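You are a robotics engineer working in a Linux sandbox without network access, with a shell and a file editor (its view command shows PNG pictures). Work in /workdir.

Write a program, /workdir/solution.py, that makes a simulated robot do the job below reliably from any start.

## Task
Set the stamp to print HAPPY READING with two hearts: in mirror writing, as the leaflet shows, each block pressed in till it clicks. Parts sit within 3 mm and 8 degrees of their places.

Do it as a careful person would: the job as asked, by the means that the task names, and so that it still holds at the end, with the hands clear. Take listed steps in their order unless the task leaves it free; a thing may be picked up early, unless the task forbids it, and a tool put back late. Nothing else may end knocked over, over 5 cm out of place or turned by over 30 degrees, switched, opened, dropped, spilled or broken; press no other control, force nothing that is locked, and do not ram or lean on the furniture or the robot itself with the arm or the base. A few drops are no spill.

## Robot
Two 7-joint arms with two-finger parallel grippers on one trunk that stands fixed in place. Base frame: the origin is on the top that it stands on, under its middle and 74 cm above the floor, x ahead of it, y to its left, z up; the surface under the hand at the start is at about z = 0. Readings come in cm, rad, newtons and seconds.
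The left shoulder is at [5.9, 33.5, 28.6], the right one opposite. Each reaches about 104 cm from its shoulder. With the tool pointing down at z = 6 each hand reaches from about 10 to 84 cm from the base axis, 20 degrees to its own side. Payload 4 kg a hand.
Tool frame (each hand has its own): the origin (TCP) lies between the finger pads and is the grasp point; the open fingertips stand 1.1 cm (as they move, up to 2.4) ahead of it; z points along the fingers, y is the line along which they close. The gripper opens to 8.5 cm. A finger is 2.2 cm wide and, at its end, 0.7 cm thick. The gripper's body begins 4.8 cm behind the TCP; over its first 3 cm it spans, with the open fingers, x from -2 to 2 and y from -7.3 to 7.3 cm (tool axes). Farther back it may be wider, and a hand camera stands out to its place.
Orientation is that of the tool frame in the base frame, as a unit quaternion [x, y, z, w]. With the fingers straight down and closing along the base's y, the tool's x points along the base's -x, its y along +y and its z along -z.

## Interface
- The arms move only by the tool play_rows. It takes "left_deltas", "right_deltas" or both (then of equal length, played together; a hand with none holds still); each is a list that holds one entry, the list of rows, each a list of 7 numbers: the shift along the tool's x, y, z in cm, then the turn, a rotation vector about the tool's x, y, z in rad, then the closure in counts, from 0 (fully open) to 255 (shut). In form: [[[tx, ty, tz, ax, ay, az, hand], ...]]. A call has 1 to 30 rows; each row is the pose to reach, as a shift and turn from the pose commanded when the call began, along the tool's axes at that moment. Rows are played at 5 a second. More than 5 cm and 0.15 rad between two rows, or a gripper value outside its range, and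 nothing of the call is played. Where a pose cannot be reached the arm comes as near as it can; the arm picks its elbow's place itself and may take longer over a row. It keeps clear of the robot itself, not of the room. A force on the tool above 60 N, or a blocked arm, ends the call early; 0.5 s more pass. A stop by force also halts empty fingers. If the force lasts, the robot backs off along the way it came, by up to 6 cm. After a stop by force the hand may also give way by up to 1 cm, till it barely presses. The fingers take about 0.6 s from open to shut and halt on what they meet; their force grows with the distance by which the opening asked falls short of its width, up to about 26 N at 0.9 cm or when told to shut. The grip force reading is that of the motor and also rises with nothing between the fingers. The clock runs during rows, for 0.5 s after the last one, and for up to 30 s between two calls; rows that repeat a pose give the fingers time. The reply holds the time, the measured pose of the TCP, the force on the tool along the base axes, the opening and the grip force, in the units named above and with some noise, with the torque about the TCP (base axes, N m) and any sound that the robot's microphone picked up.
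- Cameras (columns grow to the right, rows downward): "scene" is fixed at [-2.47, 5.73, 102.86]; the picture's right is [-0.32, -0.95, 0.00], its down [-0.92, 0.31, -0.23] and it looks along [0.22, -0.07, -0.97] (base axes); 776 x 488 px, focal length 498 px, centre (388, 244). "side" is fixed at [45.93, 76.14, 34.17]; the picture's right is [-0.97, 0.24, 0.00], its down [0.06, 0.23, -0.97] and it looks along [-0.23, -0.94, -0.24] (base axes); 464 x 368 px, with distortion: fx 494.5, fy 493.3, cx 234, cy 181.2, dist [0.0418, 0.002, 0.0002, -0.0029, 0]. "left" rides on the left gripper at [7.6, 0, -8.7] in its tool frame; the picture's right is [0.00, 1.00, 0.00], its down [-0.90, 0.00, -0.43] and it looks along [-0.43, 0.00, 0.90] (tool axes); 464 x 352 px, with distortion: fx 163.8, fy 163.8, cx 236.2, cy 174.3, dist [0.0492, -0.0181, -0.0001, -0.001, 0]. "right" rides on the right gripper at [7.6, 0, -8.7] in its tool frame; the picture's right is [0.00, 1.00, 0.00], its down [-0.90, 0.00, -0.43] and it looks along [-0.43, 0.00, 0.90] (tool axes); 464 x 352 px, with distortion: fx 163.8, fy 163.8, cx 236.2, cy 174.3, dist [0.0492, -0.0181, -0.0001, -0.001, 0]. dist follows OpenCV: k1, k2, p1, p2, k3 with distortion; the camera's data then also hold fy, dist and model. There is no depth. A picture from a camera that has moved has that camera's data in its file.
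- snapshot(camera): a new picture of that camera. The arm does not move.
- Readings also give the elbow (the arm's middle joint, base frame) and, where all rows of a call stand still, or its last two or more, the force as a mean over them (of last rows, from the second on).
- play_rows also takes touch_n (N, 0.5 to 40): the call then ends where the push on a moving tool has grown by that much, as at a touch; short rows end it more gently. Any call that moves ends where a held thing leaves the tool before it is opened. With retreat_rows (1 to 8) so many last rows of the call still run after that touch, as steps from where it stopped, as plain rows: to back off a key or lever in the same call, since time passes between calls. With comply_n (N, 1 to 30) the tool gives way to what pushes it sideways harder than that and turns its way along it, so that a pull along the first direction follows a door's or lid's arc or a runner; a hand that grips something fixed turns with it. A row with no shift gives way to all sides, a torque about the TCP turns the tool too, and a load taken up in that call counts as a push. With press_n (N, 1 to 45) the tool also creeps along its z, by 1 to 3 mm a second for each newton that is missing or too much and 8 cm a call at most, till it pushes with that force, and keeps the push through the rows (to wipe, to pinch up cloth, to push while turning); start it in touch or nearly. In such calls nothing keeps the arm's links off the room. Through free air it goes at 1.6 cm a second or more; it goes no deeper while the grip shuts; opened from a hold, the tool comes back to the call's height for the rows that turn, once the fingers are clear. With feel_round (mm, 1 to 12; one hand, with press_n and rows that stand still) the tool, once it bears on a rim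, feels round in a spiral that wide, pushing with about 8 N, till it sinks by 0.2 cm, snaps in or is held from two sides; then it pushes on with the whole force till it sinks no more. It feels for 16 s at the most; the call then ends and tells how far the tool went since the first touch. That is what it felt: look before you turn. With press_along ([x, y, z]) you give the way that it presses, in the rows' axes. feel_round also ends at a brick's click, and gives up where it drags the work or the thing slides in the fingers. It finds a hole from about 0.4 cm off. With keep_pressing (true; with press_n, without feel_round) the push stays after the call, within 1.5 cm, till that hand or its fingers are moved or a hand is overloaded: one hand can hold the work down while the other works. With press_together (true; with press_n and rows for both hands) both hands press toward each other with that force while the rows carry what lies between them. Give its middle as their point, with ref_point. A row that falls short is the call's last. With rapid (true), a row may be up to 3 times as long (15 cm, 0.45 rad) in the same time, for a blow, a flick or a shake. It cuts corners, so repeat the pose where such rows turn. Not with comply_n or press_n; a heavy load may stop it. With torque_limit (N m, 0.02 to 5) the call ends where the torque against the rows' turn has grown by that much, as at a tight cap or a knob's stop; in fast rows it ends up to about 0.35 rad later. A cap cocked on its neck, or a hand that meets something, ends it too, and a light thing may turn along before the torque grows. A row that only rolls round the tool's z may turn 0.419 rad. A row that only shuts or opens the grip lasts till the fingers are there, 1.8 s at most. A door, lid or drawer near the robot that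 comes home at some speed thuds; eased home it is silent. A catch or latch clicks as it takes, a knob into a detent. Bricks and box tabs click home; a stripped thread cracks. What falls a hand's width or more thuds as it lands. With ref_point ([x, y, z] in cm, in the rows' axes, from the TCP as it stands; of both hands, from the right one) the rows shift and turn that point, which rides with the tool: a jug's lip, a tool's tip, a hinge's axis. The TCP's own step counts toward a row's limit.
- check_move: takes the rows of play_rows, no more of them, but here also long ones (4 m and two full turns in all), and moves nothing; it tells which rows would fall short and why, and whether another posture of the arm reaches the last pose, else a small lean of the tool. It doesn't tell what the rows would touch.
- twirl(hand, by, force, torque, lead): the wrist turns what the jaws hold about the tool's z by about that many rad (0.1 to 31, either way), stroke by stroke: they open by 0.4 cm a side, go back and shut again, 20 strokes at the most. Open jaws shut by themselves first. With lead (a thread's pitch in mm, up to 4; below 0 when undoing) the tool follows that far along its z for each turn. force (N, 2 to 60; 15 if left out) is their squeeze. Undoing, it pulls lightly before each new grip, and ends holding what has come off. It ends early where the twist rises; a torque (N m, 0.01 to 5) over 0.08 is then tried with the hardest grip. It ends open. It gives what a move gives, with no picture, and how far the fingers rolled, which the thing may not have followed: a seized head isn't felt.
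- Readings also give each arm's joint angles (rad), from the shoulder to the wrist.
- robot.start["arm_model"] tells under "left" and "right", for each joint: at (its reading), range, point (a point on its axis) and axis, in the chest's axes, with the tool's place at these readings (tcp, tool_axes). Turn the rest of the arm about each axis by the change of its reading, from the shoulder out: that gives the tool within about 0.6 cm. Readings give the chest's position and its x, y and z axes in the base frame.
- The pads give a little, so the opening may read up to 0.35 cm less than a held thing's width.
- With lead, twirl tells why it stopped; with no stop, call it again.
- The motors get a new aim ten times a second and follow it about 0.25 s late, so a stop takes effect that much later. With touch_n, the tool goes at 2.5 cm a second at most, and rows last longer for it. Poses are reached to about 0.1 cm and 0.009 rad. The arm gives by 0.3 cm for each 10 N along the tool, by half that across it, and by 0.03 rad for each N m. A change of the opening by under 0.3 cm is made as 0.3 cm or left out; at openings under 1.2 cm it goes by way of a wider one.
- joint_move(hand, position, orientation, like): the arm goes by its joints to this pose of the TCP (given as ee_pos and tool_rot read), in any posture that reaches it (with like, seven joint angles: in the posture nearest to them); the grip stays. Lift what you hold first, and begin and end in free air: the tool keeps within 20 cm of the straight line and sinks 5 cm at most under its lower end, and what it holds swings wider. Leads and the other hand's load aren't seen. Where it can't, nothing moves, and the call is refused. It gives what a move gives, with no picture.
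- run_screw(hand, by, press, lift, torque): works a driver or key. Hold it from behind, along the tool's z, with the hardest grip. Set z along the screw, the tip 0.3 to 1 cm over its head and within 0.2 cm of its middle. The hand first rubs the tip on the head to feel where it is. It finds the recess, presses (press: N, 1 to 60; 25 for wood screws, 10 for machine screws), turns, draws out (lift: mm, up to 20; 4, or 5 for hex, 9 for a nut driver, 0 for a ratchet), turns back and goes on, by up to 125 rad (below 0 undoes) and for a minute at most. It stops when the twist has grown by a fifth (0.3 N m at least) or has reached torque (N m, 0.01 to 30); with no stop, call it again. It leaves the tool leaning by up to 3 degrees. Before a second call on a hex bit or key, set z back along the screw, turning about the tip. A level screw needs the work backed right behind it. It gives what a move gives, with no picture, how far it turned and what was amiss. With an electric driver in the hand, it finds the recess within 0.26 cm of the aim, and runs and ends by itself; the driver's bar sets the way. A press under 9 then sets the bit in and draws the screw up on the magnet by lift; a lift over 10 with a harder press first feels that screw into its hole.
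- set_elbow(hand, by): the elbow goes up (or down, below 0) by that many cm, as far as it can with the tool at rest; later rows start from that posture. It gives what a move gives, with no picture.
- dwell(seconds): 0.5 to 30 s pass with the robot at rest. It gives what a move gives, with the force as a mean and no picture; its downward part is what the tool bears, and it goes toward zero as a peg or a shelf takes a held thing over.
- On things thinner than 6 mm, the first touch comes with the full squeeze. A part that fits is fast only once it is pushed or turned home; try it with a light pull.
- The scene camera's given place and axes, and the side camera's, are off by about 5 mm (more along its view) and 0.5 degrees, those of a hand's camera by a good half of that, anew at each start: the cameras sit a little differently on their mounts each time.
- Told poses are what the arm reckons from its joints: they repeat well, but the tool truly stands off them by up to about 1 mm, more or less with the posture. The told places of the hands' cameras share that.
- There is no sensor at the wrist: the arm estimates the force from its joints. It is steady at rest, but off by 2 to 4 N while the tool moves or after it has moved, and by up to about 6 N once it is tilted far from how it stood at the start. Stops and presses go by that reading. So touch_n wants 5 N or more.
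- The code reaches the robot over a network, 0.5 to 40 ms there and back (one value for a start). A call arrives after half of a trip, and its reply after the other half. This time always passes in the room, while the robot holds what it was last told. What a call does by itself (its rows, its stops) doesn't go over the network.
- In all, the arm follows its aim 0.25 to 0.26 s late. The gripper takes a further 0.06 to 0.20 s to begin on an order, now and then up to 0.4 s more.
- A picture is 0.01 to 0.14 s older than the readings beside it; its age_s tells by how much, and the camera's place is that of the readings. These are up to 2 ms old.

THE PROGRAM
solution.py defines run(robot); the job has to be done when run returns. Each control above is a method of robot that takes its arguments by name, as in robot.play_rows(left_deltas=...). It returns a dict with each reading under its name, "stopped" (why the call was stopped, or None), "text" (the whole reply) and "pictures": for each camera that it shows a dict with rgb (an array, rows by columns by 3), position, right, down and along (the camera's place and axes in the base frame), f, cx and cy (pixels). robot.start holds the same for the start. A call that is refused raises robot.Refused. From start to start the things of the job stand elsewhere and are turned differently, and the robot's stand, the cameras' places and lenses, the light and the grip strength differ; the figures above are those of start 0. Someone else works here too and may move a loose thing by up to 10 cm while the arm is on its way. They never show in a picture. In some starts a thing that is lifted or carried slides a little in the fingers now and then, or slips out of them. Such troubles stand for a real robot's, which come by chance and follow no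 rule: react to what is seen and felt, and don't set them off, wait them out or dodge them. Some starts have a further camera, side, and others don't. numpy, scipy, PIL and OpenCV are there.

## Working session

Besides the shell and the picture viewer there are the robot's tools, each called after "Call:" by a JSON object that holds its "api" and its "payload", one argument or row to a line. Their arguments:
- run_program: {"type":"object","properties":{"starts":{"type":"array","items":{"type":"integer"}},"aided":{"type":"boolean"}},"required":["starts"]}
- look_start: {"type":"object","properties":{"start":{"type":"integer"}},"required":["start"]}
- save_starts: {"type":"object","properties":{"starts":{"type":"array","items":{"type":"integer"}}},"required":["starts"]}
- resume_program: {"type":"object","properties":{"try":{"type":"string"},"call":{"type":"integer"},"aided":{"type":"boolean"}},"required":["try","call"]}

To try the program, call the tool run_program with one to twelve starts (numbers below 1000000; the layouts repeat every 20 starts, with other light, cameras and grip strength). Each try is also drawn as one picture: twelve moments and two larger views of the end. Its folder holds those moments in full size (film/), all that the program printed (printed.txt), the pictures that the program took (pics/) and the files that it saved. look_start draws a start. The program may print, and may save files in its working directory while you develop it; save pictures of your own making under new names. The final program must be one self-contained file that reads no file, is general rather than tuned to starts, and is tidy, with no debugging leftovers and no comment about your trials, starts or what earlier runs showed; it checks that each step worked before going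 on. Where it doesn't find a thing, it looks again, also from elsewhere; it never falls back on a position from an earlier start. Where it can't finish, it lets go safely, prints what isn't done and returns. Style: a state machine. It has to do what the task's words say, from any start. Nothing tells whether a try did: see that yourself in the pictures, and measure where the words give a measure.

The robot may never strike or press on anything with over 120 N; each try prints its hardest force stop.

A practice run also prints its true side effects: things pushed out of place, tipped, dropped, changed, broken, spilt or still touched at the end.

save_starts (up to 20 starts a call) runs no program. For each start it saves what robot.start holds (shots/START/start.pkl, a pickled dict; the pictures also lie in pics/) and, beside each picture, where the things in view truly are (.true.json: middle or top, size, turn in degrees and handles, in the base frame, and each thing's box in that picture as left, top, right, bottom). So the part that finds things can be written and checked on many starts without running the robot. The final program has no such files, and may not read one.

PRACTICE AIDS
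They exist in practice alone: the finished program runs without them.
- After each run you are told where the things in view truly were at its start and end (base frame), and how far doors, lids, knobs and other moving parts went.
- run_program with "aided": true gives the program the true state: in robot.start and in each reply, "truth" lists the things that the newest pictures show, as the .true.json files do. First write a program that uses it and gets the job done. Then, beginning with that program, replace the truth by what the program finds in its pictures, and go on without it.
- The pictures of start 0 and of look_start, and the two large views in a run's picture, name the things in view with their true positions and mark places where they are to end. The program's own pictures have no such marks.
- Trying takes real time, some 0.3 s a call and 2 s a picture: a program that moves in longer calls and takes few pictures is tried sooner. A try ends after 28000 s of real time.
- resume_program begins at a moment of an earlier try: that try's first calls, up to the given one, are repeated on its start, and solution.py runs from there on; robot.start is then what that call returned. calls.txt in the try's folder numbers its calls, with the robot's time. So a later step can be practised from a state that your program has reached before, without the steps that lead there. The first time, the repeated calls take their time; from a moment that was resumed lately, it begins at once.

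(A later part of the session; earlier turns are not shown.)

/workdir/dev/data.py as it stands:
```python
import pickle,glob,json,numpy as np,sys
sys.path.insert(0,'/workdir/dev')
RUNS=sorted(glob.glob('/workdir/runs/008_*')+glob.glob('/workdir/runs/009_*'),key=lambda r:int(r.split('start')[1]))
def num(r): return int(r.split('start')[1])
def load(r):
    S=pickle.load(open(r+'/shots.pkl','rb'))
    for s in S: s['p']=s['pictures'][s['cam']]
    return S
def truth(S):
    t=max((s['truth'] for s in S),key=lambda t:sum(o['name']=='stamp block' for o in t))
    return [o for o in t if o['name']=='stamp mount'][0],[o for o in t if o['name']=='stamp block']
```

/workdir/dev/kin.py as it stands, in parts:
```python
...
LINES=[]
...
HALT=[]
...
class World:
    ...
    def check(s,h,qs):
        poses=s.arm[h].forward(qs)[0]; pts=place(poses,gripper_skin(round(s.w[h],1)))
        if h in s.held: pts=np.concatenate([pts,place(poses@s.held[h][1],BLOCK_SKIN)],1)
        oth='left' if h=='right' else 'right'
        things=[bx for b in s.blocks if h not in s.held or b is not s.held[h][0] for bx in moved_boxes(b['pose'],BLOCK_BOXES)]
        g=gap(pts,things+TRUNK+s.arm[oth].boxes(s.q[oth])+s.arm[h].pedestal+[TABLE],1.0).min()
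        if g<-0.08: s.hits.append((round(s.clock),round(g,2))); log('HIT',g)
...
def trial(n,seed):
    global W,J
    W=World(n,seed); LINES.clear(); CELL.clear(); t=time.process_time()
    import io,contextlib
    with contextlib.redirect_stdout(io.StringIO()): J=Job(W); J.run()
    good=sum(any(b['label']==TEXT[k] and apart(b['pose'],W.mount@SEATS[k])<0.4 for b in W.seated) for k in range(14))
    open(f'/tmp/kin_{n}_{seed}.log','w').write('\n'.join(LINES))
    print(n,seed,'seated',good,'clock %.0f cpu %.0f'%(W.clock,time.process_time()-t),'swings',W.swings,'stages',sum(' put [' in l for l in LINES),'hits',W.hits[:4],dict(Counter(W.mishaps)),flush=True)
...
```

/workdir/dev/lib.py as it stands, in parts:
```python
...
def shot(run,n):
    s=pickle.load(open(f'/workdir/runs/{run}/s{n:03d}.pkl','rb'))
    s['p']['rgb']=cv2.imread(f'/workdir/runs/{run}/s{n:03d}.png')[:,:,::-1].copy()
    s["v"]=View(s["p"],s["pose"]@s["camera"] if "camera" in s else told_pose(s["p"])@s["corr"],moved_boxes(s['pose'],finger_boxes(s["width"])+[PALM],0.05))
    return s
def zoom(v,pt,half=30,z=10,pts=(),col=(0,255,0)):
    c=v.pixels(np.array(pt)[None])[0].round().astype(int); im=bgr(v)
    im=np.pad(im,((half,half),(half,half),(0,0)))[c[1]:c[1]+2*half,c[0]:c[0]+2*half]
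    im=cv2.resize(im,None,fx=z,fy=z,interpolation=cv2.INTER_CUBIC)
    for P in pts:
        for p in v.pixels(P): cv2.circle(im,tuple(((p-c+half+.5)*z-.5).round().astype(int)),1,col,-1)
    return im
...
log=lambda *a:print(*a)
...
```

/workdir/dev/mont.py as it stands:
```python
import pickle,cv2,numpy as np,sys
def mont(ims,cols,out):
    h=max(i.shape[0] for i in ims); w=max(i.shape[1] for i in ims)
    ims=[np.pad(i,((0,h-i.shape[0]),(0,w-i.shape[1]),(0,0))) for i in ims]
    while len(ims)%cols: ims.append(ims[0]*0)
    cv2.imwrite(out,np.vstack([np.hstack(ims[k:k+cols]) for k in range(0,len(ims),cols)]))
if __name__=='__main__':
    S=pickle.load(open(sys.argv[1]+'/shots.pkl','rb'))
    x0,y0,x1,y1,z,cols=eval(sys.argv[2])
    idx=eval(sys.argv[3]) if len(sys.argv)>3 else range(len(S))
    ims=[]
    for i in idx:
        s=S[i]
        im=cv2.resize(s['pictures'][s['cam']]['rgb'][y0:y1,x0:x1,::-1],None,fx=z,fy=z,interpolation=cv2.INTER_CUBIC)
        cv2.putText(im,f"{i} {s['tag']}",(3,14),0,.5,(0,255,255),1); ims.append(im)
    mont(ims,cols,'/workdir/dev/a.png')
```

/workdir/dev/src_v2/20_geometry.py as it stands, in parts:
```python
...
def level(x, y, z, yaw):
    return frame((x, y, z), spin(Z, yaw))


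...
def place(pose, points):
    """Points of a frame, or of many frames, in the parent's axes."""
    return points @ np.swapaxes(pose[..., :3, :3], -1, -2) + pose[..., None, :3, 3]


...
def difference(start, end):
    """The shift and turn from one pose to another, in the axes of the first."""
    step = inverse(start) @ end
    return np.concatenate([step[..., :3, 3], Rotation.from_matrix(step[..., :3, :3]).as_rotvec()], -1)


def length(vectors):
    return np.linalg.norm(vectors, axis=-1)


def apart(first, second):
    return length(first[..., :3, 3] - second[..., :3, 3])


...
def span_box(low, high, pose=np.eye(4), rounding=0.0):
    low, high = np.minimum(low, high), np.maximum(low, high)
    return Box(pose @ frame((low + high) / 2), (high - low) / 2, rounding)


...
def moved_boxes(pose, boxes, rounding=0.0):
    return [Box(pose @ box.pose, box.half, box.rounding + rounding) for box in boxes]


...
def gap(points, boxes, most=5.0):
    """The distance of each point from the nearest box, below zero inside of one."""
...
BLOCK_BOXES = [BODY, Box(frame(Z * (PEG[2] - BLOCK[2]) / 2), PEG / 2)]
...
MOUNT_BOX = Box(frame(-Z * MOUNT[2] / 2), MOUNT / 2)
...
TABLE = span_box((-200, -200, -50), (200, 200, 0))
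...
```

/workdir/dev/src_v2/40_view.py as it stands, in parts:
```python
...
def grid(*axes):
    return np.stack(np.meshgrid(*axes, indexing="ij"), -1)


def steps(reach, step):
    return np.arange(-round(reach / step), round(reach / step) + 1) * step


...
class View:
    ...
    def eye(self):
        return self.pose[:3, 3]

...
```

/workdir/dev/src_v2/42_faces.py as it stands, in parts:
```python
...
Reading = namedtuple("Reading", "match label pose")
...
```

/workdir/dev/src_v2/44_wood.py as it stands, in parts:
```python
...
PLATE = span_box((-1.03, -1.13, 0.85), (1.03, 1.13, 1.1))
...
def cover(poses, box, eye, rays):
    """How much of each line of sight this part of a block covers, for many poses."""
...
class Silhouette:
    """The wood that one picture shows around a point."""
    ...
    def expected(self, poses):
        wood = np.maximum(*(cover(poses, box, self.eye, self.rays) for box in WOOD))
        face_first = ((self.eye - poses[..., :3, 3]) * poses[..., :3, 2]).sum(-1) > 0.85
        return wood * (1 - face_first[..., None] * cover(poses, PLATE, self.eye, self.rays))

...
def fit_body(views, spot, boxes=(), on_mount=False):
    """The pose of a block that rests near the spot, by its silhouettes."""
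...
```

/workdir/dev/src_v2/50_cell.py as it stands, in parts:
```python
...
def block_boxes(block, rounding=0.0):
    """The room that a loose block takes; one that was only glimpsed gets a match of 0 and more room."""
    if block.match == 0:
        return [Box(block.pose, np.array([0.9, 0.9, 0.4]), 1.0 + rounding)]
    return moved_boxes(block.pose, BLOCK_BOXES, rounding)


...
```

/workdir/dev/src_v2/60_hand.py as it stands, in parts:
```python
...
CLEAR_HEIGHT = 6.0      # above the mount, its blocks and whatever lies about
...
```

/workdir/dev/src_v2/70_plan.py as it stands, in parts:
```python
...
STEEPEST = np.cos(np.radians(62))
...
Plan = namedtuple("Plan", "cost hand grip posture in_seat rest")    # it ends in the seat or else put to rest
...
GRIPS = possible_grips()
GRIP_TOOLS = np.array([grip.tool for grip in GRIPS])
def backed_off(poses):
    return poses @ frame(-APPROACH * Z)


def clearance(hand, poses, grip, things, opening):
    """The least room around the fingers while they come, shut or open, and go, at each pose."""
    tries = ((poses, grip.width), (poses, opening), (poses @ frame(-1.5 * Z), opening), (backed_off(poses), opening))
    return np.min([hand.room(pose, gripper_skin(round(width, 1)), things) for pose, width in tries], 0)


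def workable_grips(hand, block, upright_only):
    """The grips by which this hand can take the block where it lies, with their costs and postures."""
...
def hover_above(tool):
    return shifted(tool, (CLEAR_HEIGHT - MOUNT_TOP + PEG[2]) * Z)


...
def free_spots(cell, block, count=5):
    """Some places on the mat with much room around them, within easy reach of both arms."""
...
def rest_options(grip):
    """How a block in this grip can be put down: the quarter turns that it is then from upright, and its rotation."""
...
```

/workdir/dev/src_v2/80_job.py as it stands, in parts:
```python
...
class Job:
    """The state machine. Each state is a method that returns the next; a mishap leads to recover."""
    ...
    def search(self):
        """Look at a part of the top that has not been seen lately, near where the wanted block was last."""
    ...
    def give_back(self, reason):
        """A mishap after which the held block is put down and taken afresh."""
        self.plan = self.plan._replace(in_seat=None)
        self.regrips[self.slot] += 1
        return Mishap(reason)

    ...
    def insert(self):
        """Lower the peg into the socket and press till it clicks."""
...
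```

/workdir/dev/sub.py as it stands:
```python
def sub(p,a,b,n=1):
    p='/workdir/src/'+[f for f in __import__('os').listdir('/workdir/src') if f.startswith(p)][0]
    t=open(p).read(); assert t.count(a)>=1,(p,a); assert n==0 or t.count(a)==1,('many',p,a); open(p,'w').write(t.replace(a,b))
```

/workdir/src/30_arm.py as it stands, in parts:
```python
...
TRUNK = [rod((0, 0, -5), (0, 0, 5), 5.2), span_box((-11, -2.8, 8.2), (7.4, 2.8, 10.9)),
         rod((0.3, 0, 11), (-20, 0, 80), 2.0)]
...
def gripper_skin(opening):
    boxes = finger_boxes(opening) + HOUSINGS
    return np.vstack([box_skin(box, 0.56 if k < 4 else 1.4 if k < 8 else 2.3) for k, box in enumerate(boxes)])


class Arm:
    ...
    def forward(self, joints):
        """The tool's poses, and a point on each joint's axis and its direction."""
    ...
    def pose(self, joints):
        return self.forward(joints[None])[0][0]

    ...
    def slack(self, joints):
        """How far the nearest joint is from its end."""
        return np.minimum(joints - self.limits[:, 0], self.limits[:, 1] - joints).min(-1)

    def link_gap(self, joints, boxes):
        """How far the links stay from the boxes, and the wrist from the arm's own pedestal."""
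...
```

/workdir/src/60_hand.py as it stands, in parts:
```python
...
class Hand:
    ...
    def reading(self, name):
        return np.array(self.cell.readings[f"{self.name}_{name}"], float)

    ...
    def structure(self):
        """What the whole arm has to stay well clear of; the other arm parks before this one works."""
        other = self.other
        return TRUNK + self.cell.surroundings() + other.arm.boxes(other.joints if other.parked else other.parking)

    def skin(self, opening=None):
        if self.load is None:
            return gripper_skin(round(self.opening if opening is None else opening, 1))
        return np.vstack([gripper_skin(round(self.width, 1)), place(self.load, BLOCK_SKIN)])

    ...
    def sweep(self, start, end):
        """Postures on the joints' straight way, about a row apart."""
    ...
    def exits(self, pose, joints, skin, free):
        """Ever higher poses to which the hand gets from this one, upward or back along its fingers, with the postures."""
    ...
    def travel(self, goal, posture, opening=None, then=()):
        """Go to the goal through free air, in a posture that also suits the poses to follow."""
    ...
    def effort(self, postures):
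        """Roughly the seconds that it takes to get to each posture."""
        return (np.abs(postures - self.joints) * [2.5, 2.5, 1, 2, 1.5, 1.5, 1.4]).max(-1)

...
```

```bash
cd /workdir && cat > /tmp/e.py <<'E'
import sys,re; sys.path.insert(0,'/workdir/dev')
from sub import sub
sub('20','''    cross = np.cross(np.eye(3), axis)
''','''    x, y, z = axis
    cross = np.array([[0, -z, y], [z, 0, -x], [-y, x, 0]])
''')
sub('30','''    def boxes(self, joints):
        """The room that the arm takes in one posture."""
        tool, points, _ = (part[0] for part in self.forward(joints[None]))''','''    @functools.lru_cache
    def boxes(self, *joints):
        """The room that the arm takes in one posture."""
        tool, points, _ = (part[0] for part in self.forward(np.array([joints])))''')
sub('60','self.other.arm.boxes(self.other.joints)','self.other.arm.boxes(*self.other.joints)')
sub('60','other.arm.boxes(other.joints if other.parked else other.parking)','other.arm.boxes(*other.joints if other.parked else other.parking)')
sub('80','hand.arm.boxes(hand.joints)','hand.arm.boxes(*hand.joints)')
sub('60','''        return apart(self.pose, self.arm.pose(self.parking)) < 3
''','''        return length(self.reading("ee_pos") - self.parking_spot) < 3
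''')
sub('60','''        self.camera = inverse''','''        self.parking_spot = self.arm.pose(self.parking)[:3, 3]
        self.camera = inverse''')
sub('70','''            room = clearance(hand, tool[None], grip, cell.things(block), grip.width + 0.8)[0]
            if np.isfinite(goal_cost) and room > 0.05:
                cost += goal_cost + 0.2 * np.abs(goal_posture - posture).max() + 6 * max(0, 0.3 - room)
                plans.append(Plan(cost, hand, grip, posture, in_seat, None))
''','''            cost += goal_cost + 0.2 * np.abs(goal_posture - posture).max()
            if cost < min((plan.cost for plan in plans), default=np.inf):
                room = clearance(hand, tool[None], grip, cell.things(block), grip.width + 0.8)[0]
                if room > 0.05:
                    plans.append(Plan(cost + 6 * max(0, 0.3 - room), hand, grip, posture, in_seat, None))
''')
sub('60','''    def ways(self, goal, posture, skin, free):
        """Ways to try, the shortest first: the poses above either end, and the postures to pass."""
        starts, ends = list(self.exits(self.aim, self.joints, skin, free)), list(self.exits(goal, posture, skin, free))
        pairs = sorted(itertools.product(starts, ends), key=lambda pair: pair[0][0][2, 3] + pair[1][0][2, 3])
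        for shares, via in itertools.product(([], [0.5], [0, 1]), (HOVERING, PARKING)):
            for (first, start), (last, end) in pairs if shares or via is HOVERING else ():
                between = [via + (start + share * (end - start)) * [1, 0, 0, 0, 0, 0, 1] for share in shares]
                yield first, last, [start, *between, end]
''','''    def wander(self, start, end, skin, free):
        """Postures between which straight ways of the joints are free, found by growing a tree from either end."""
        def joined(*pair):
            postures = self.sweep(*pair)
            poses = self.arm.forward(postures)[0]
            return place(poses, skin)[..., 2].min() > CLEAR_HEIGHT - 0.5 and free(poses, postures)

        random, trees = np.random.default_rng(0), ([[start]], [[end]])
        for turn in range(500):
            own, others = trees[turn % 2], trees[1 - turn % 2]
            path = own[random.integers(len(own))]
            step = path[-1] + random.normal(0, 0.25, 7) + 0.2 * (HOVERING - path[-1])
            if joined(path[-1], step):
                own.append(path + [step])
                nearest = min(others, key=lambda other: length(other[-1] - step))
                if joined(step, nearest[-1]):
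                    return (own[-1] + nearest[::-1])[::-1 if turn % 2 else 1]
        return None

    def ways(self, goal, posture, skin, free):
        """Ways to try, the shortest first: the poses above either end, and the postures to pass."""
        starts, ends = list(self.exits(self.aim, self.joints, skin, free)), list(self.exits(goal, posture, skin, free))
        pairs = sorted(itertools.product(starts, ends), key=lambda pair: pair[0][0][2, 3] + pair[1][0][2, 3])
        for shares, ((first, start), (last, end)) in itertools.product(([], [0.5], [0, 1]), pairs):
            between = [HOVERING + (start + share * (end - start)) * [1, 0, 0, 0, 0, 0, 1] for share in shares]
            yield first, last, [start, *between, end]
        for (first, start), (last, end) in pairs[len(pairs) // 2:][:1]:
            if stations := self.wander(start, end, skin, free):
                yield first, last, stations
''')
sub('60','''        cost += 2.5 * np.abs(tilt) + 0.1 * (7 - ahead) + 0.3 * self.effort(postures)
''','''        cost += 2.5 * np.abs(tilt) + 0.1 * (7 - ahead) + 0.3 * self.effort(postures) + 0.25 * np.maximum(0, 12 - poses[:, 0, 3])
''')
E
python3 /tmp/e.py; sed -i 's/s.arm\[oth\].boxes(s.q\[oth\])/s.arm[oth].boxes(*s.q[oth])/' dev/kin.py; cat > /tmp/t.py <<'E'
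__name__='x'
exec(open('/workdir/dev/kin.py').read())
HALT.append('carry: the right')
try: trial(0,0)
except Halt as e: pass
h=J.hand; print(h.joints,h.pose[:3,3],h.pose[:3,2],h.goal[:3,3], h.other.joints)
goal=h.goal; posture=h.postures(goal[None,None])[0][0]; skin=h.skin(); print(posture)
things, bounds, ends = h.cell.things(), h.structure() + [TABLE], np.array([h.joints, posture])
print(h.room(np.array([h.aim, goal]), skin, things),h.arm.link_gap(ends, bounds),h.arm.slack(ends))
def free(poses,postures):
    print('  ',h.arm.slack(postures).min(),h.arm.link_gap(postures,bounds).min(),h.room(poses,skin,things).min()); return True
for first,last,st in h.ways(goal,posture,skin,free):
    joints = np.vstack([st[:1]] + [h.sweep(*pair)[1:] for pair in zip(st, st[1:])]); sw=h.arm.forward(joints)[0]; print(len(st),place(sw, skin)[..., 2].min(),end=''); free(sw,joints)
E
python3 /tmp/t.py | head -40
```

```text
[ 1.464  0.927  0.211  1.187 -0.194  1.046 -2.006] [18.42  26.374  6.899] [ 0.  0. -1.] [32.     1.5    9.599] [-0.488 -0.503 -0.057  1.499 -0.294  0.928  0.223]
[ 0.922  0.562  0.     1.858  0.     0.721 -2.493]
[1.212 1.055] [2.2 8. ] [0.996 0.562]
   0.9390347619036639 2.2 0.5893502225271261
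   0.849125594263213 2.2 0.5747013113782033
   0.7013046106780787 2.2 0.5747013113782033
   0.4740295938578398 2.2 0.5747013113782033
   0.5616475011126822 8.0 1.05475115548645
   0.5614326662965823 8.0 1.5
   0.5613975104006297 8.0 1.5
   0.5613975104006292 8.0 1.5
2 5.9800135288965635   0.5616475011126822 2.2 0.5893429437235032
2 5.99999702782327   0.5614326662965823 2.2 0.5893429437235032
2 5.999997075932882   0.5616475011126822 2.2 0.57469470045584
2 9.999996971886915   0.5614326662965823 2.2 0.57469470045584
2 5.99999702782327   0.5614460546662512 2.2 0.5893429437235032
2 5.999997075932882   0.5616475011126822 3.2 0.5746953558932839
2 9.999996971886915   0.5614460546662512 2.2 0.57469470045584
2 9.99999700212117   0.5614326662965823 3.2 0.5746953558932839
2 5.999997075932882   0.4740295938578398 6.2 1.0547482067686582
2 5.99999702782327   0.5618624696885774 2.2 0.5893429437235032
2 15.99999684941892   0.5614460546662512 3.2 0.5746953558932839
2 9.99999700212117   0.4740295938578398 6.2 1.5
2 9.999996971886915   0.5618624696885774 2.2 0.57469470045584
2 15.99999684941892   0.5618624696885774 3.2 0.5746953558932839
2 15.99999699051708   0.4740295938578398 6.2 1.5
2 23.999996194201497   0.4740295938578398 6.2 1.5
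3 5.99999702782327   0.5616475011126822 2.2 0.5893429437235032
3 5.99999702782327   0.5614326662965823 2.2 0.5893429437235032
3 5.999997075932882   0.5616475011126822 2.2 0.57469470045584
3 9.999996971886915   0.5614326662965823 2.2 0.57469470045584
3 5.99999702782327   0.5614460546662512 2.2 0.5893429437235032
3 5.999997075932882   0.5616475011126822 3.2 0.5746953558932839
3 9.999996971886915   0.5614460546662512 2.2 0.57469470045584
3 9.99999700212117   0.5614326662965823 3.2 0.5746953558932839
3 5.999997075932882   0.4740295938578398 6.2 1.0547482067686582
3 5.99999702782327   0.5618624696885774 2.2 0.5893429437235032
3 15.99999684941892   0.5614460546662512 3.2 0.5746953558932839
3 9.99999700212117   0.4740295938578398 6.2 1.5
3 9.999996971886915   0.5618624696885774 2.2 0.57469470045584
```

```bash
cd /workdir && cat > /tmp/e.py <<'E'
import sys,re; sys.path.insert(0,'/workdir/dev')
from sub import sub
sub('60','''    def room(self, poses, skin, things):''','''    def room(self, poses, skin, things, margin=0.5):''')
sub('60','''self.arm.pedestal, 2.5) - 0.5).min(-1)''','''self.arm.pedestal, 2.5) - margin).min(-1)''')
sub('60','''self.room(np.array([self.aim, goal]), skin, things).min() - 0.1)''','''self.room(np.array([self.aim, goal]), skin, things, 0.2).min() - 0.1)''')
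sub('60','''self.room(poses, skin, things).min() > least_room)''','''self.room(poses, skin, things, 0.0).min() > least_room)''')
sub('50','''        self.unseen = points[points[:, 0] > -5]''','''        self.unseen = points[(points[:, 0] > -3) & (gap(points, self.footings) > 0.5)]''')
sub('50','''        self.failed_tools = []   # poses at which a grip went wrong
''','''        self.footings = list(TRUNK)      # the parts of the robot that stand on the top
''')
sub('60','''        self.other = None
''','''        self.other = None
        cell.footings += self.arm.pedestal
''')
sub('70','''            for failed in hand.cell.failed_tools:
                cost += 4 * (np.abs(difference(failed, poses)) < [0.5, 0.5, 0.5, 0.1, 0.1, 0.1]).all(1)
''','')
sub('80','''                mishaps += 1
''','''                self.hand.failed_goals.append(self.hand.goal)
                mishaps += 1
''')
sub('80','''                         + 30 * sum(apart(block.pose, tool) < 4 for tool in cell.failed_tools))''','''                         + 30 * sum(apart(block.pose, pose) < 2 for pose in self.attempts))''')
sub('80','''        self.cell.failed_tools.append(self.block.pose)
''','')
sub('80','''        self.tries[self.slot] += 1
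''','''        self.tries[self.slot] += 1
        self.attempts.append(self.block.pose)
''')
sub('80','''        self.cell.failed_tools.append(tool)
''','')
sub('80','''            self.cell.failed_tools.pop()
''','')
sub('80','''        self.cell.failed_tools.pop()
''','')
sub('80','''        self.search_eyes = []  ''','''        self.attempts = []               # the poses in which blocks were to be taken
        self.search_eyes = []  ''')
sub('60','''self.arm.pedestal + self.other.arm.pedestal, -0.3))] = np.inf''','''self.arm.pedestal + self.other.arm.pedestal, -0.3))] = np.inf''')
sub('60','''moved_boxes(np.eye(4), TRUNK + self.arm.pedestal + self.other.arm.pedestal, -0.3)''','''moved_boxes(np.eye(4), self.cell.footings, -0.3)''')
E
python3 /tmp/e.py; cat > /tmp/t.py <<'E'
__name__='x'
exec(open('/workdir/dev/kin.py').read())
class Stop(Exception): pass
_d=Job.decide
def dec(s):
    if s.block.label is None and s.tries[s.slot]>=1: raise Stop
    return _d(s)
Job.decide=dec
try: trial(5,0)
except Stop as e: pass
print('\n'.join(LINES[-22:]))
b=J.block; print(b.pose)
for h in J.hands:
    o=workable_grips(h,b,False); print(h.name,len(o),Counter((g.angle,tuple(g.axis)) for c,g,p in o))
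    for c,g,p in o:
        r=[(q,round(np.degrees(np.arccos(-t[2,2])))) for q,rot,t in rest_options(g) if q==0]
        if r: print(round(c,1),g.angle,r)
E
python3 /tmp/t.py | head -70
```

```text
 289.0   >> heard: snap
 289.0   press z 6.28 push 0.0 1
 289.7   >> heard: snap
 289.7   pressed [-0.    0.   -0.08 -0.   -0.    0.  ] 2
 291.3 confirm left 8
 291.4 choose left 8
 291.4 inspect left 9
 303.7   body 0.95 tilt 90 [ 9.8  11.    1.15]
 303.7   block None 0.95 [ 9.8  11.    1.15]
 303.7 dec left 9
 303.7   plan right cost 24.2 stage angle -90 open 4.0
 303.7 approach left 9
 315.6   near 0.95 [-0.  0.  0.] [0. 0. 0.] z 1.15
 315.6 grasp right 9
 319.0   width 2.10 off [ 0.  0. -0.  0. -0. -0.]
 319.7 carry right 9
 319.7 put_down right 9
 324.6   put [27.5  25.5   1.95] short 0.00 push 0.0
 326.2 inspect right 9
 331.0   body 0.95 tilt 90 [27.5  25.5   1.95]
 331.0   block None 0.95 [27.5  25.5   1.95]
 331.0 dec right 9
[[-0.   -0.   -1.   27.5 ]
 [-1.   -0.    0.   25.5 ]
 [-0.    1.   -0.    1.95]
 [ 0.    0.    0.    1.  ]]
left 172 Counter({(-105, (np.float64(1.0), np.float64(0.0), np.float64(0.0))): 36, (105, (np.float64(1.0), np.float64(0.0), np.float64(0.0))): 36, (-120, (np.float64(1.0), np.float64(0.0), np.float64(0.0))): 28, (120, (np.float64(1.0), np.float64(0.0), np.float64(0.0))): 28, (-135, (np.float64(1.0), np.float64(0.0), np.float64(0.0))): 22, (135, (np.float64(1.0), np.float64(0.0), np.float64(0.0))): 22})
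right 270 Counter({(-90, (np.float64(1.0), np.float64(0.0), np.float64(0.0))): 38, (90, (np.float64(1.0), np.float64(0.0), np.float64(0.0))): 38, (-105, (np.float64(1.0), np.float64(0.0), np.float64(0.0))): 36, (-75, (np.float64(1.0), np.float64(0.0), np.float64(0.0))): 36, (105, (np.float64(1.0), np.float64(0.0), np.float64(0.0))): 36, (75, (np.float64(1.0), np.float64(0.0), np.float64(0.0))): 30, (-120, (np.float64(1.0), np.float64(0.0), np.float64(0.0))): 28, (120, (np.float64(1.0), np.float64(0.0), np.float64(0.0))): 28})
```

```bash
cd /workdir && cat > /tmp/e.py <<'E'
import sys,re; sys.path.insert(0,'/workdir/dev')
from sub import sub
sub('70','''def workable_grips(hand, block, upright_only):
    """The grips by which this hand can take the block where it lies, with their costs and postures."""
    tools = block.pose @ GRIP_TOOLS
    usable = (-tools[:, 2, 2] > STEEPEST) & (np.abs(tools[:, 2, 1]) < 0.5)
''','''def from_above(tools):
    """Whether the fingers point down steeply enough, and close about level."""
    return (-tools[..., 2, 2] > STEEPEST) & (np.abs(tools[..., 2, 1]) < 0.5)


def workable_grips(hand, block, upright_only):
    """The grips by which this hand can take the block where it lies, with their costs and postures."""
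    tools = block.pose @ GRIP_TOOLS
''')
sub('70','np.flatnonzero(usable)','np.flatnonzero(from_above(tools))')
sub('70','''def free_spots(cell, block, count=5):
    """Some places on the mat with much room around them, within easy reach of both arms."""
    spots = place(cell.mat, grid(steps(28, 2), np.arange(-12, 8, 2.0), [0]).reshape(-1, 3))
    room = gap(spots + Z, cell.things(block)[2:], 9.0)
    worth = room - 0.12 * np.abs(spots[:, 1]) - 0.3 * np.maximum(0, 26 - spots[:, 0]) - 100 * (room < 3.5)
''','''def free_spots(cell, block, count=5):
    """Some places on the mat with much room around them, within easy reach of both arms."""
    spots = place(cell.mat, grid(steps(28, 2), np.arange(-12, 8, 2.0), [0]).reshape(-1, 3))
    room = gap(spots + Z, cell.things(block)[2:], 9.0)
    worth = room - 0.12 * np.abs(spots[:, 1]) + 0.3 * gap(spots, cell.footings, 25.0) - 100 * (room < 3.5)
''')
sub('70','''def plan_putting(''','''def retaking(hand, poses, things):
    """For a block put down in each of these poses, the cost of the next grip, which turns it further or sets it."""
    angle, costs = (135, 45, 0)[round(poses[0, 2, 2]) + 1], []
    for grip in sorted((grip for grip in GRIPS if abs(grip.angle) == angle), key=lambda grip: grip.cost)[:8]:
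        tools = poses @ grip.tool
        for taker in (hand, hand.other) if from_above(tools[0]) else ():
            room = taker.room(tools, gripper_skin(round(grip.opening, 1)), things)
            costs.append(taker.postures(np.stack([backed_off(tools), tools], 1))[1] + 20 * (room < 0.5))
    return np.min(costs, 0).clip(0, 20)


def plan_putting(''')
sub('70','''    cost[room < 0.6] = np.inf
''','''    cost[room < 0.6] = np.inf
    if np.isfinite(cost).any():
        cost[np.isfinite(cost)] += retaking(hand, goals[np.isfinite(cost)], things[2:])
''')
sub('70','''        if -tool[2, 2] > STEEPEST and place''','''        if from_above(tool) and place''')
sub('80','''        hand.travel(hover_above(tool), postures[0], then=[tool])
        return self.align''','''        try:
            hand.travel(hover_above(tool), postures[0], then=[tool])
        except NoWay as mishap:
            raise self.give_back(str(mishap)) from None
        return self.align''')
E
python3 /tmp/e.py; (timeout 570 python3 dev/kin.py "range(0,10)" "[0]" > /tmp/k1.txt 2>&1 &  timeout 570 python3 dev/kin.py "range(10,20)" "[0]" > /tmp/k2.txt 2>&1; wait); cat /tmp/k1.txt /tmp/k2.txt
```

```text
0 0 seated 14 clock 447 cpu 28 swings 1 stages 2 hits [] {}
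1 0 seated 14 clock 440 cpu 39 swings 407 stages 3 hits [] {}
2 0 seated 14 clock 477 cpu 31 swings 19 stages 3 hits [] {}
3 0 seated 14 clock 481 cpu 35 swings 505 stages 4 hits [] {}
4 0 seated 14 clock 464 cpu 38 swings 112 stages 4 hits [] {}
5 0 seated 14 clock 460 cpu 22 swings 15 stages 2 hits [] {}
6 0 seated 14 clock 483 cpu 59 swings 4 stages 7 hits [] {}
7 0 seated 14 clock 486 cpu 34 swings 17 stages 5 hits [] {}
8 0 seated 14 clock 462 cpu 37 swings 5 stages 5 hits [] {}
9 0 seated 14 clock 499 cpu 74 swings 8 stages 7 hits [] {}
10 0 seated 14 clock 409 cpu 20 swings 4 stages 2 hits [] {}
11 0 seated 14 clock 433 cpu 33 swings 5 stages 2 hits [] {}
12 0 seated 14 clock 450 cpu 31 swings 8 stages 3 hits [] {}
13 0 seated 14 clock 494 cpu 41 swings 14 stages 3 hits [] {}
14 0 seated 14 clock 459 cpu 32 swings 4 stages 3 hits [] {}
15 0 seated 14 clock 384 cpu 22 swings 2 stages 1 hits [] {}
16 0 seated 14 clock 419 cpu 43 swings 1 stages 3 hits [] {}
17 0 seated 14 clock 434 cpu 36 swings 10 stages 2 hits [] {}
18 0 seated 14 clock 466 cpu 42 swings 405 stages 4 hits [] {}
19 0 seated 14 clock 455 cpu 35 swings 0 stages 4 hits [] {}
```

```bash
cd /workdir && (nohup python3 dev/kin.py "range(20)" "[1,2,3]" > /tmp/k3.txt 2>&1 &) ; grep -n -A42 "^ *38[0-9]\.[0-9] inspect" runs/012_start4/log.txt | head -70; grep -n "shot 8[0-9]" -A2 runs/012_start0/log.txt | head -50
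```

```text
457: 538.7   shot 80
458- 538.7   near 0.93 [ 0.01 -0.01  0.01] [-0.01 -0.    0.01] z 1.19
459- 538.7 grasp right 12
--
463: 548.0   shot 81
464- 551.2   put [38.   12.5   1.85] short 0.01 push -0.2
465- 553.0 inspect right 12
466: 555.0   shot 82
467: 557.5   shot 83
468- 557.5   body 0.82 tilt 76 [37.82 12.67  1.49]
469: 562.0   shot 84
470- 562.0   body 0.81 tilt 90 [37.96 12.48  1.85]
471- 562.0   block None 0.81 [37.96 12.48  1.85]
--
475: 569.1   shot 85
476- 569.1   near 0.93 [-0.2  -0.11 -0.21] [-0.05  1.57 -0.05] z 2.05
477- 569.1 decide right 12
--
482: 577.7   shot 86
483: 581.2   shot 87
484- 581.2   body 0.94 tilt 90 [37.99 12.51  1.85]
485- 581.2   block None 0.94 [37.99 12.51  1.85]
--
489: 586.1   shot 88
490- 586.1   near 0.93 [0.   0.   0.02] [-0.  0.  0.] z 1.85
491- 586.1 grasp right 12
--
495: 595.4   shot 89
496- 598.7   put [38.   12.5   2.05] short 0.13 push 1.7
497- 600.5 inspect right 12
```

```bash
cd /workdir && sed -n 445,475p runs/012_start0/log.txt; grep -n "MISHAP\|body\|near 0.[78]" runs/012_start4/log.txt | head -30; cat > /tmp/t.py <<'E'
exec(open('/workdir/dev/lib.py').read())
ims=[]
for n in range(78,89):
    s=shot('012_start0',n); b=[o for o in s['truth'] if o['name']=='stamp block' and o['tilt']>5]
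    if b: print(n,b[0]['centre'],b[0]['tilt'],b[0]['yaw']); ims.append(zoom(s['v'],b[0]['centre'],30,5))
mont(ims,4,'dev/a.png')
E
python3 /tmp/t.py
```

```text
 519.4 confirm right 11
 519.4   shot 77
 519.4   seat 11 0.96 [-0.   -0.01  0.01]
 519.4 choose right 11
 519.4 inspect right 12
 524.2   shot 78
 534.0   shot 79
 534.0   body 0.97 tilt 60 [ 15.58 -39.44   1.19]
 534.0   block None 0.97 [ 15.58 -39.44   1.19]
 534.0 decide right 12
 534.0   plan right cost 25.7 stage angle -105 open 4.2
 534.0 approach right 12
 538.7   shot 80
 538.7   near 0.93 [ 0.01 -0.01  0.01] [-0.01 -0.    0.01] z 1.19
 538.7 grasp right 12
 542.9   width 2.27 off [-0.02  0.   -0.02 -0.   -0.   -0.  ]
 543.6 carry right 12
 543.6 put_down right 12
 548.0   shot 81
 551.2   put [38.   12.5   1.85] short 0.01 push -0.2
 553.0 inspect right 12
 555.0   shot 82
 557.5   shot 83
 557.5   body 0.82 tilt 76 [37.82 12.67  1.49]
 562.0   shot 84
 562.0   body 0.81 tilt 90 [37.96 12.48  1.85]
 562.0   block None 0.81 [37.96 12.48  1.85]
 562.0 decide right 12
 562.0   plan right cost 15.8 stage angle 60 open 4.2
 562.0 approach right 12
 569.1   shot 85
19:  45.0 MISHAP no hand can look there
206: 261.5 MISHAP the right hand has no free way
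282: 345.0   body 0.94 tilt 90 [ 9.37 16.02  1.15]
287: 345.0 MISHAP the right hand has no free way
293: 353.3   body 0.94 tilt 90 [ 9.36 16.01  1.15]
298: 353.3 MISHAP the right hand has no free way
304: 361.4   body 0.94 tilt 90 [ 9.38 16.01  1.15]
309: 361.4 MISHAP the right hand has no free way
315: 369.6   body 0.94 tilt 90 [ 9.37 16.01  1.15]
320: 369.6 MISHAP the right hand has no free way
326: 377.7   body 0.94 tilt 90 [ 9.36 15.99  1.15]
332: 388.6   near 0.79 [ 0.01  0.   -0.02] [0. 0. 0.] z 1.15
335: 393.4 MISHAP the fingers did not close on the block
344: 417.1   body 0.88 tilt 90 [ 4.48 22.9   1.15]
346: 426.0   body 0.91 tilt 90 [ 4.49 22.88  1.15]
351: 426.0 MISHAP the right hand has no free way
357: 435.3   body 0.87 tilt 90 [ 4.5  22.9   1.15]
359: 441.3   body 0.91 tilt 90 [ 4.51 22.89  1.15]
364: 441.3 MISHAP the right hand has no free way
370: 451.6   body 0.88 tilt 90 [ 4.5  22.89  1.15]
372: 460.6   body 0.91 tilt 90 [ 4.5  22.87  1.15]
377: 460.6 MISHAP the right hand has no free way
383: 475.6   body 0.87 tilt 90 [ 4.51 22.92  1.15]
385: 478.8   body 0.86 tilt 90 [ 4.51 22.91  1.15]
406: 513.0   body 0.95 tilt 90 [26.98  0.48  1.95]
412: 519.8   near 0.79 [-0.    0.    0.01] [ 0.   -0.01 -0.  ] z 1.95
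452: 580.8 MISHAP the mount is not where it was
461: 587.9 MISHAP the mount is not where it was
470: 595.0 MISHAP the mount is not where it was
479: 601.9 MISHAP the mount is not where it was
78 [15.6, -39.4, 1.1] 60 1.0
79 [15.6, -39.4, 1.1] 60 1.0
80 [15.6, -39.4, 1.1] 60 1.0
81 [38.0, 12.6, 6.4] 90 -8.0
82 [38.0, 12.6, 1.9] 90 -146.0
83 [38.0, 12.6, 1.9] 90 -146.0
84 [38.0, 12.6, 1.9] 90 -146.0
85 [38.0, 12.6, 1.9] 90 -146.0
86 [38.0, 12.6, 1.9] 90 -146.0
87 [38.0, 12.6, 1.9] 90 -146.0
88 [38.0, 12.6, 1.9] 90 -146.0
```

View /workdir/dev/a.png

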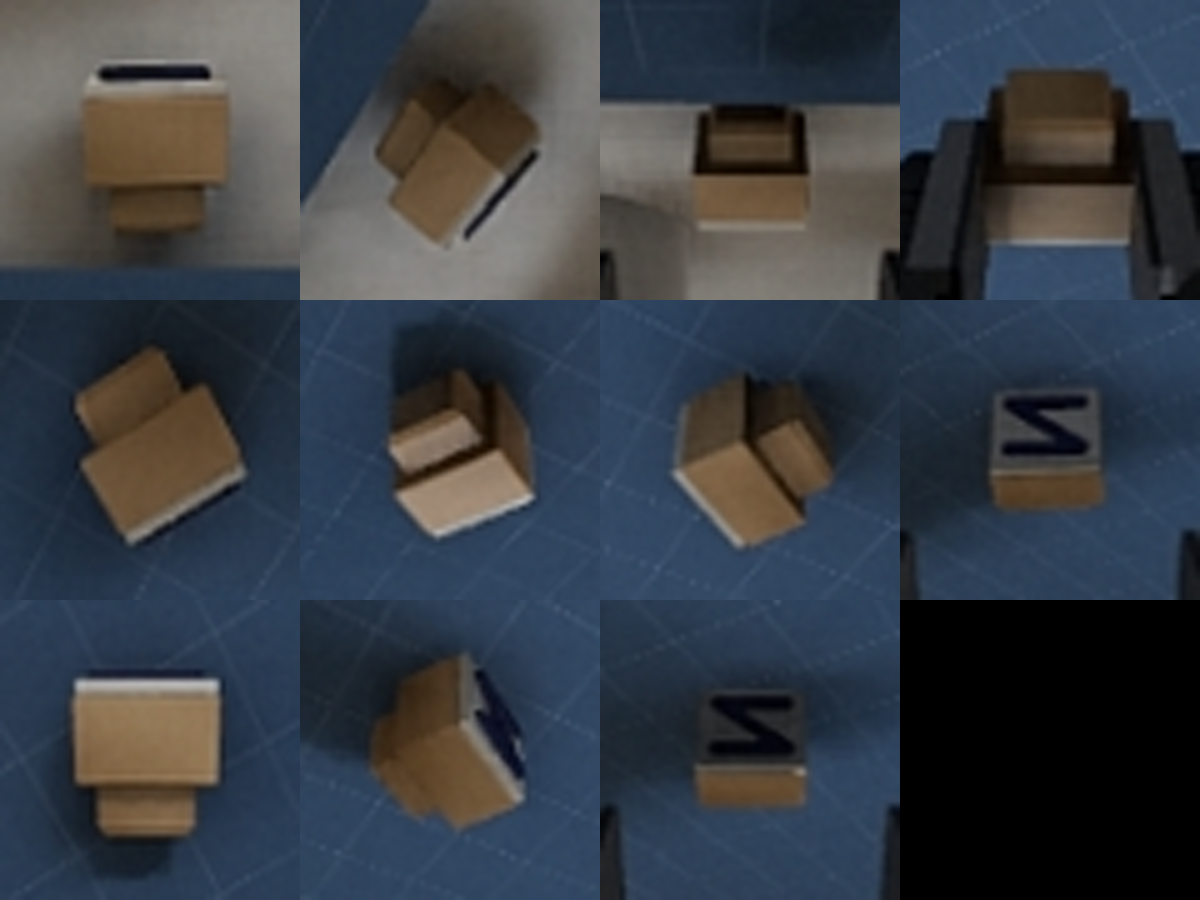

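```bash
cd /workdir && cat >> dev/lib.py <<'E'
def show_sil(sil,pose,point,z=6):
    facing = Rotation.align_vectors([sil.eye - point], [Z])[0].as_matrix()
    ij=np.round((sil.points-point)@facing[:,:2]/0.13).astype(int)+23
    im=np.full((47,47,3),60,np.uint8); im[ij[:,0],ij[:,1]]=np.c_[0*sil.wood,sil.wood*255,sil.expected(pose)*255]
    return cv2.resize(im,None,fx=z,fy=z,interpolation=cv2.INTER_NEAREST)
E
cat > /tmp/t.py <<'E'
exec(open('/workdir/dev/lib.py').read())
ims=[]
for run,ns,spot in (('012_start0',(82,83,84,85),[38,12.5,0.8]),('012_start1',(59,60,61),[37.54,13.61,0.8])):
    V=[shot(run,n)['v'] for n in ns]; spot=np.array(spot)
    for k in range(2,len(V)+1):
        f=fit_body(V[:k],spot); print(k,f.match,f.pose[:3].ravel())
    ims+=[show_sil(Silhouette(v,spot+1.2*Z,(),False),f.pose,spot+1.2*Z) for v in V]
mont(ims,4,'dev/a.png')
E
python3 /tmp/t.py
```

```text
2 0.8245974293319326 [-0.497  0.129 -0.858 37.826 -0.854 -0.249  0.457 12.666 -0.155  0.96   0.234  1.483]
3 0.8072779606184203 [-0.    -0.547 -0.837 37.956  0.    -0.837  0.547 12.48  -1.     0.     0.     1.85 ]
4 0.8195445449230763 [-0.    -0.545 -0.838 37.951  0.    -0.838  0.545 12.487 -1.     0.     0.     1.85 ]
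2 0.9278389039917977 [ 0.    -0.771  0.637 37.539  0.     0.637  0.771 13.617 -1.     0.     0.     1.85 ]
3 0.7882312803268848 [-0.76  -0.258  0.596 37.713  0.634 -0.094  0.768 13.711 -0.142  0.962  0.235  1.69 ]
```

View /workdir/dev/a.png

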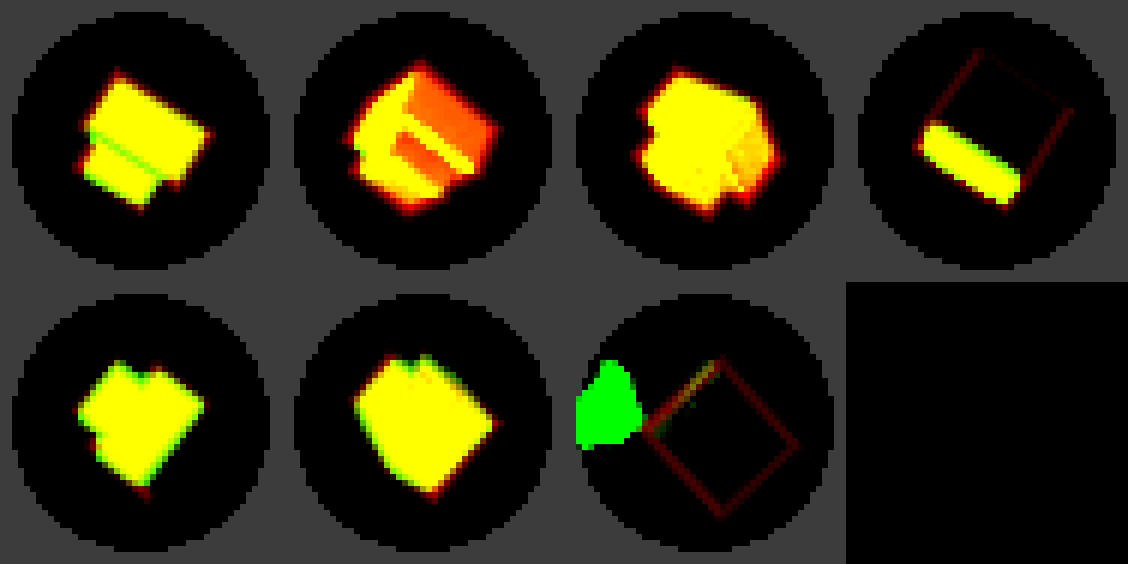

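```bash
cd /workdir && cat > /tmp/e.py <<'E'
import sys,re; sys.path.insert(0,'/workdir/dev')
from sub import sub
sub('44','''WOOD = [span_box((-1.05, -1.15, -0.45), (1.05, 1.15, 0.85)), BLOCK_BOXES[1]]''','''WOOD = [span_box((-1.05, -1.15, -0.45), (1.05, 1.15, 0.85)), span_box((-0.65, -0.8, -1.25), (0.65, 0.8, 0))]''')
sub('44','''        contrast = max(wood - ground, 0.2)''','''        contrast = np.clip(wood - ground, 0.2, CMAX)''')
sub('44','''        return wood * (1 - face_first[..., None] * cover(poses, PLATE, self.eye, self.rays))''','''        return np.maximum(0, wood - face_first[..., None] * cover(poses, PLATE, self.eye, self.rays))''')
E
python3 /tmp/e.py; cat > /tmp/t.py <<'E'
exec(open('/workdir/dev/lib.py').read())
import re
cases=[]
for run in ['012_start%d'%k for k in range(6)]:
    shots=[]
    for l in open(f'runs/{run}/log.txt'):
        if ' inspect ' in l: shots=[]
        if m:=re.search(r'shot (\d+)',l): shots.append(int(m[1]))
        if ' body ' in l and len(shots)==2: cases.append((run,list(shots)))
for run,ns in cases:
    S=[shot(run,n) for n in ns]; b=[o for o in S[-1]['truth'] if o['name']=='stamp block' and o['tilt']>5]
    if not b: continue
    o=min(b,key=lambda o:length(np.array(o['centre'])-S[-1]['v'].eye)); spot=np.array(o['centre'][:2]+[round(o['foot_top_z'][0]/0.8)*0.8])
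    boxes=[bx for r in S[-1]['loose'] if length(r[2][:3,3]-spot)>2.5 for bx in block_boxes(Reading(*r),0.15)]+moved_boxes(S[-1]['mount'],[MOUNT_BOX],0.15)
    print(run,ns,o['tilt'],o['centre'],end=' ')
    for CMAX in (0.35,0.45,0.6,2):
        f=fit_body([s['v'] for s in S],spot+[0.3,-0.2,0],boxes); print('| %.2f t%.0f e%.2f'%(f.match,np.degrees(np.arccos(np.clip(f.pose[2,2],-1,1))),length(f.pose[:3,3]-o['centre'])),end=' ')
    print()
E
python3 /tmp/t.py; cat /tmp/k3.txt
```

```text
012_start0 [78, 79] 60 [15.6, -39.4, 1.1] | 0.95 t60 e0.10 | 0.97 t60 e0.10 | 0.97 t60 e0.10 | 0.97 t60 e0.10 
012_start0 [82, 83] 90 [38.0, 12.6, 1.9] | 0.87 t90 e0.13 | 0.83 t77 e0.42 | 0.82 t76 e0.46 | 0.82 t76 e0.46 
012_start0 [86, 87] 90 [38.0, 12.6, 1.9] | 0.96 t90 e0.10 | 0.95 t90 e0.10 | 0.94 t90 e0.10 | 0.94 t90 e0.10 
012_start1 [51, 52] 90 [14.6, 7.6, 1.1] | 0.97 t90 e0.08 | 0.97 t90 e0.08 | 0.96 t90 e0.08 | 0.96 t90 e0.08 
012_start1 [55, 56] 90 [40.0, 0.5, 1.9] | 0.96 t90 e0.11 | 0.95 t90 e0.11 | 0.94 t90 e0.10 | 0.94 t90 e0.10 
012_start1 [59, 60] 90 [37.5, 13.6, 1.9] | 0.95 t90 e0.06 | 0.95 t90 e0.06 | 0.93 t90 e0.06 | 0.93 t90 e0.06 
012_start3 [9, 10] 90 [15.9, 11.8, 1.1] | 0.96 t90 e0.12 | 0.97 t90 e0.11 | 0.97 t90 e0.11 | 0.96 t90 e0.11 
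012_start4 [52, 53] 90 [9.4, 16.0, 1.2] | 0.94 t90 e0.06 | 0.95 t90 e0.06 | 0.95 t90 e0.06 | 0.94 t90 e0.06 
012_start4 [54, 55] 90 [9.4, 16.0, 1.2] | 0.94 t90 e0.07 | 0.95 t90 e0.07 | 0.95 t90 e0.07 | 0.94 t90 e0.07 
012_start4 [56, 57] 90 [9.4, 16.0, 1.2] | 0.94 t90 e0.06 | 0.96 t90 e0.06 | 0.95 t90 e0.05 | 0.94 t90 e0.05 
012_start4 [58, 59] 90 [9.4, 16.0, 1.2] | 0.94 t90 e0.06 | 0.95 t90 e0.06 | 0.95 t90 e0.06 | 0.94 t90 e0.06 
012_start4 [60, 61] 90 [9.4, 16.0, 1.2] | 0.94 t90 e0.07 | 0.95 t90 e0.07 | 0.95 t90 e0.07 | 0.94 t90 e0.07 
012_start4 [64, 65] 90 [4.5, 22.9, 1.2] | 0.88 t90 e0.06 | 0.88 t90 e0.05 | 0.88 t90 e0.05 | 0.88 t90 e0.05 
012_start4 [67, 68] 90 [4.5, 22.9, 1.2] | 0.87 t90 e0.10 | 0.88 t90 e0.05 | 0.88 t90 e0.05 | 0.88 t90 e0.05 
012_start4 [70, 71] 90 [4.5, 22.9, 1.2] | 0.89 t90 e0.07 | 0.88 t90 e0.07 | 0.88 t90 e0.05 | 0.88 t90 e0.05 
012_start4 [73, 74] 90 [4.5, 22.9, 1.2] | 0.87 t90 e0.12 | 0.87 t90 e0.05 | 0.87 t90 e0.05 | 0.87 t90 e0.05 
012_start4 [79, 80] 90 [27.1, 0.5, 2.0] | 0.94 t90 e0.15 | 0.94 t90 e0.14 | 0.95 t90 e0.13 | 0.95 t90 e0.13 
0 1 seated 13 clock 512 cpu 44 swings 0 stages 2 hits [] {'decide: there is no way to take the block': 14}
```

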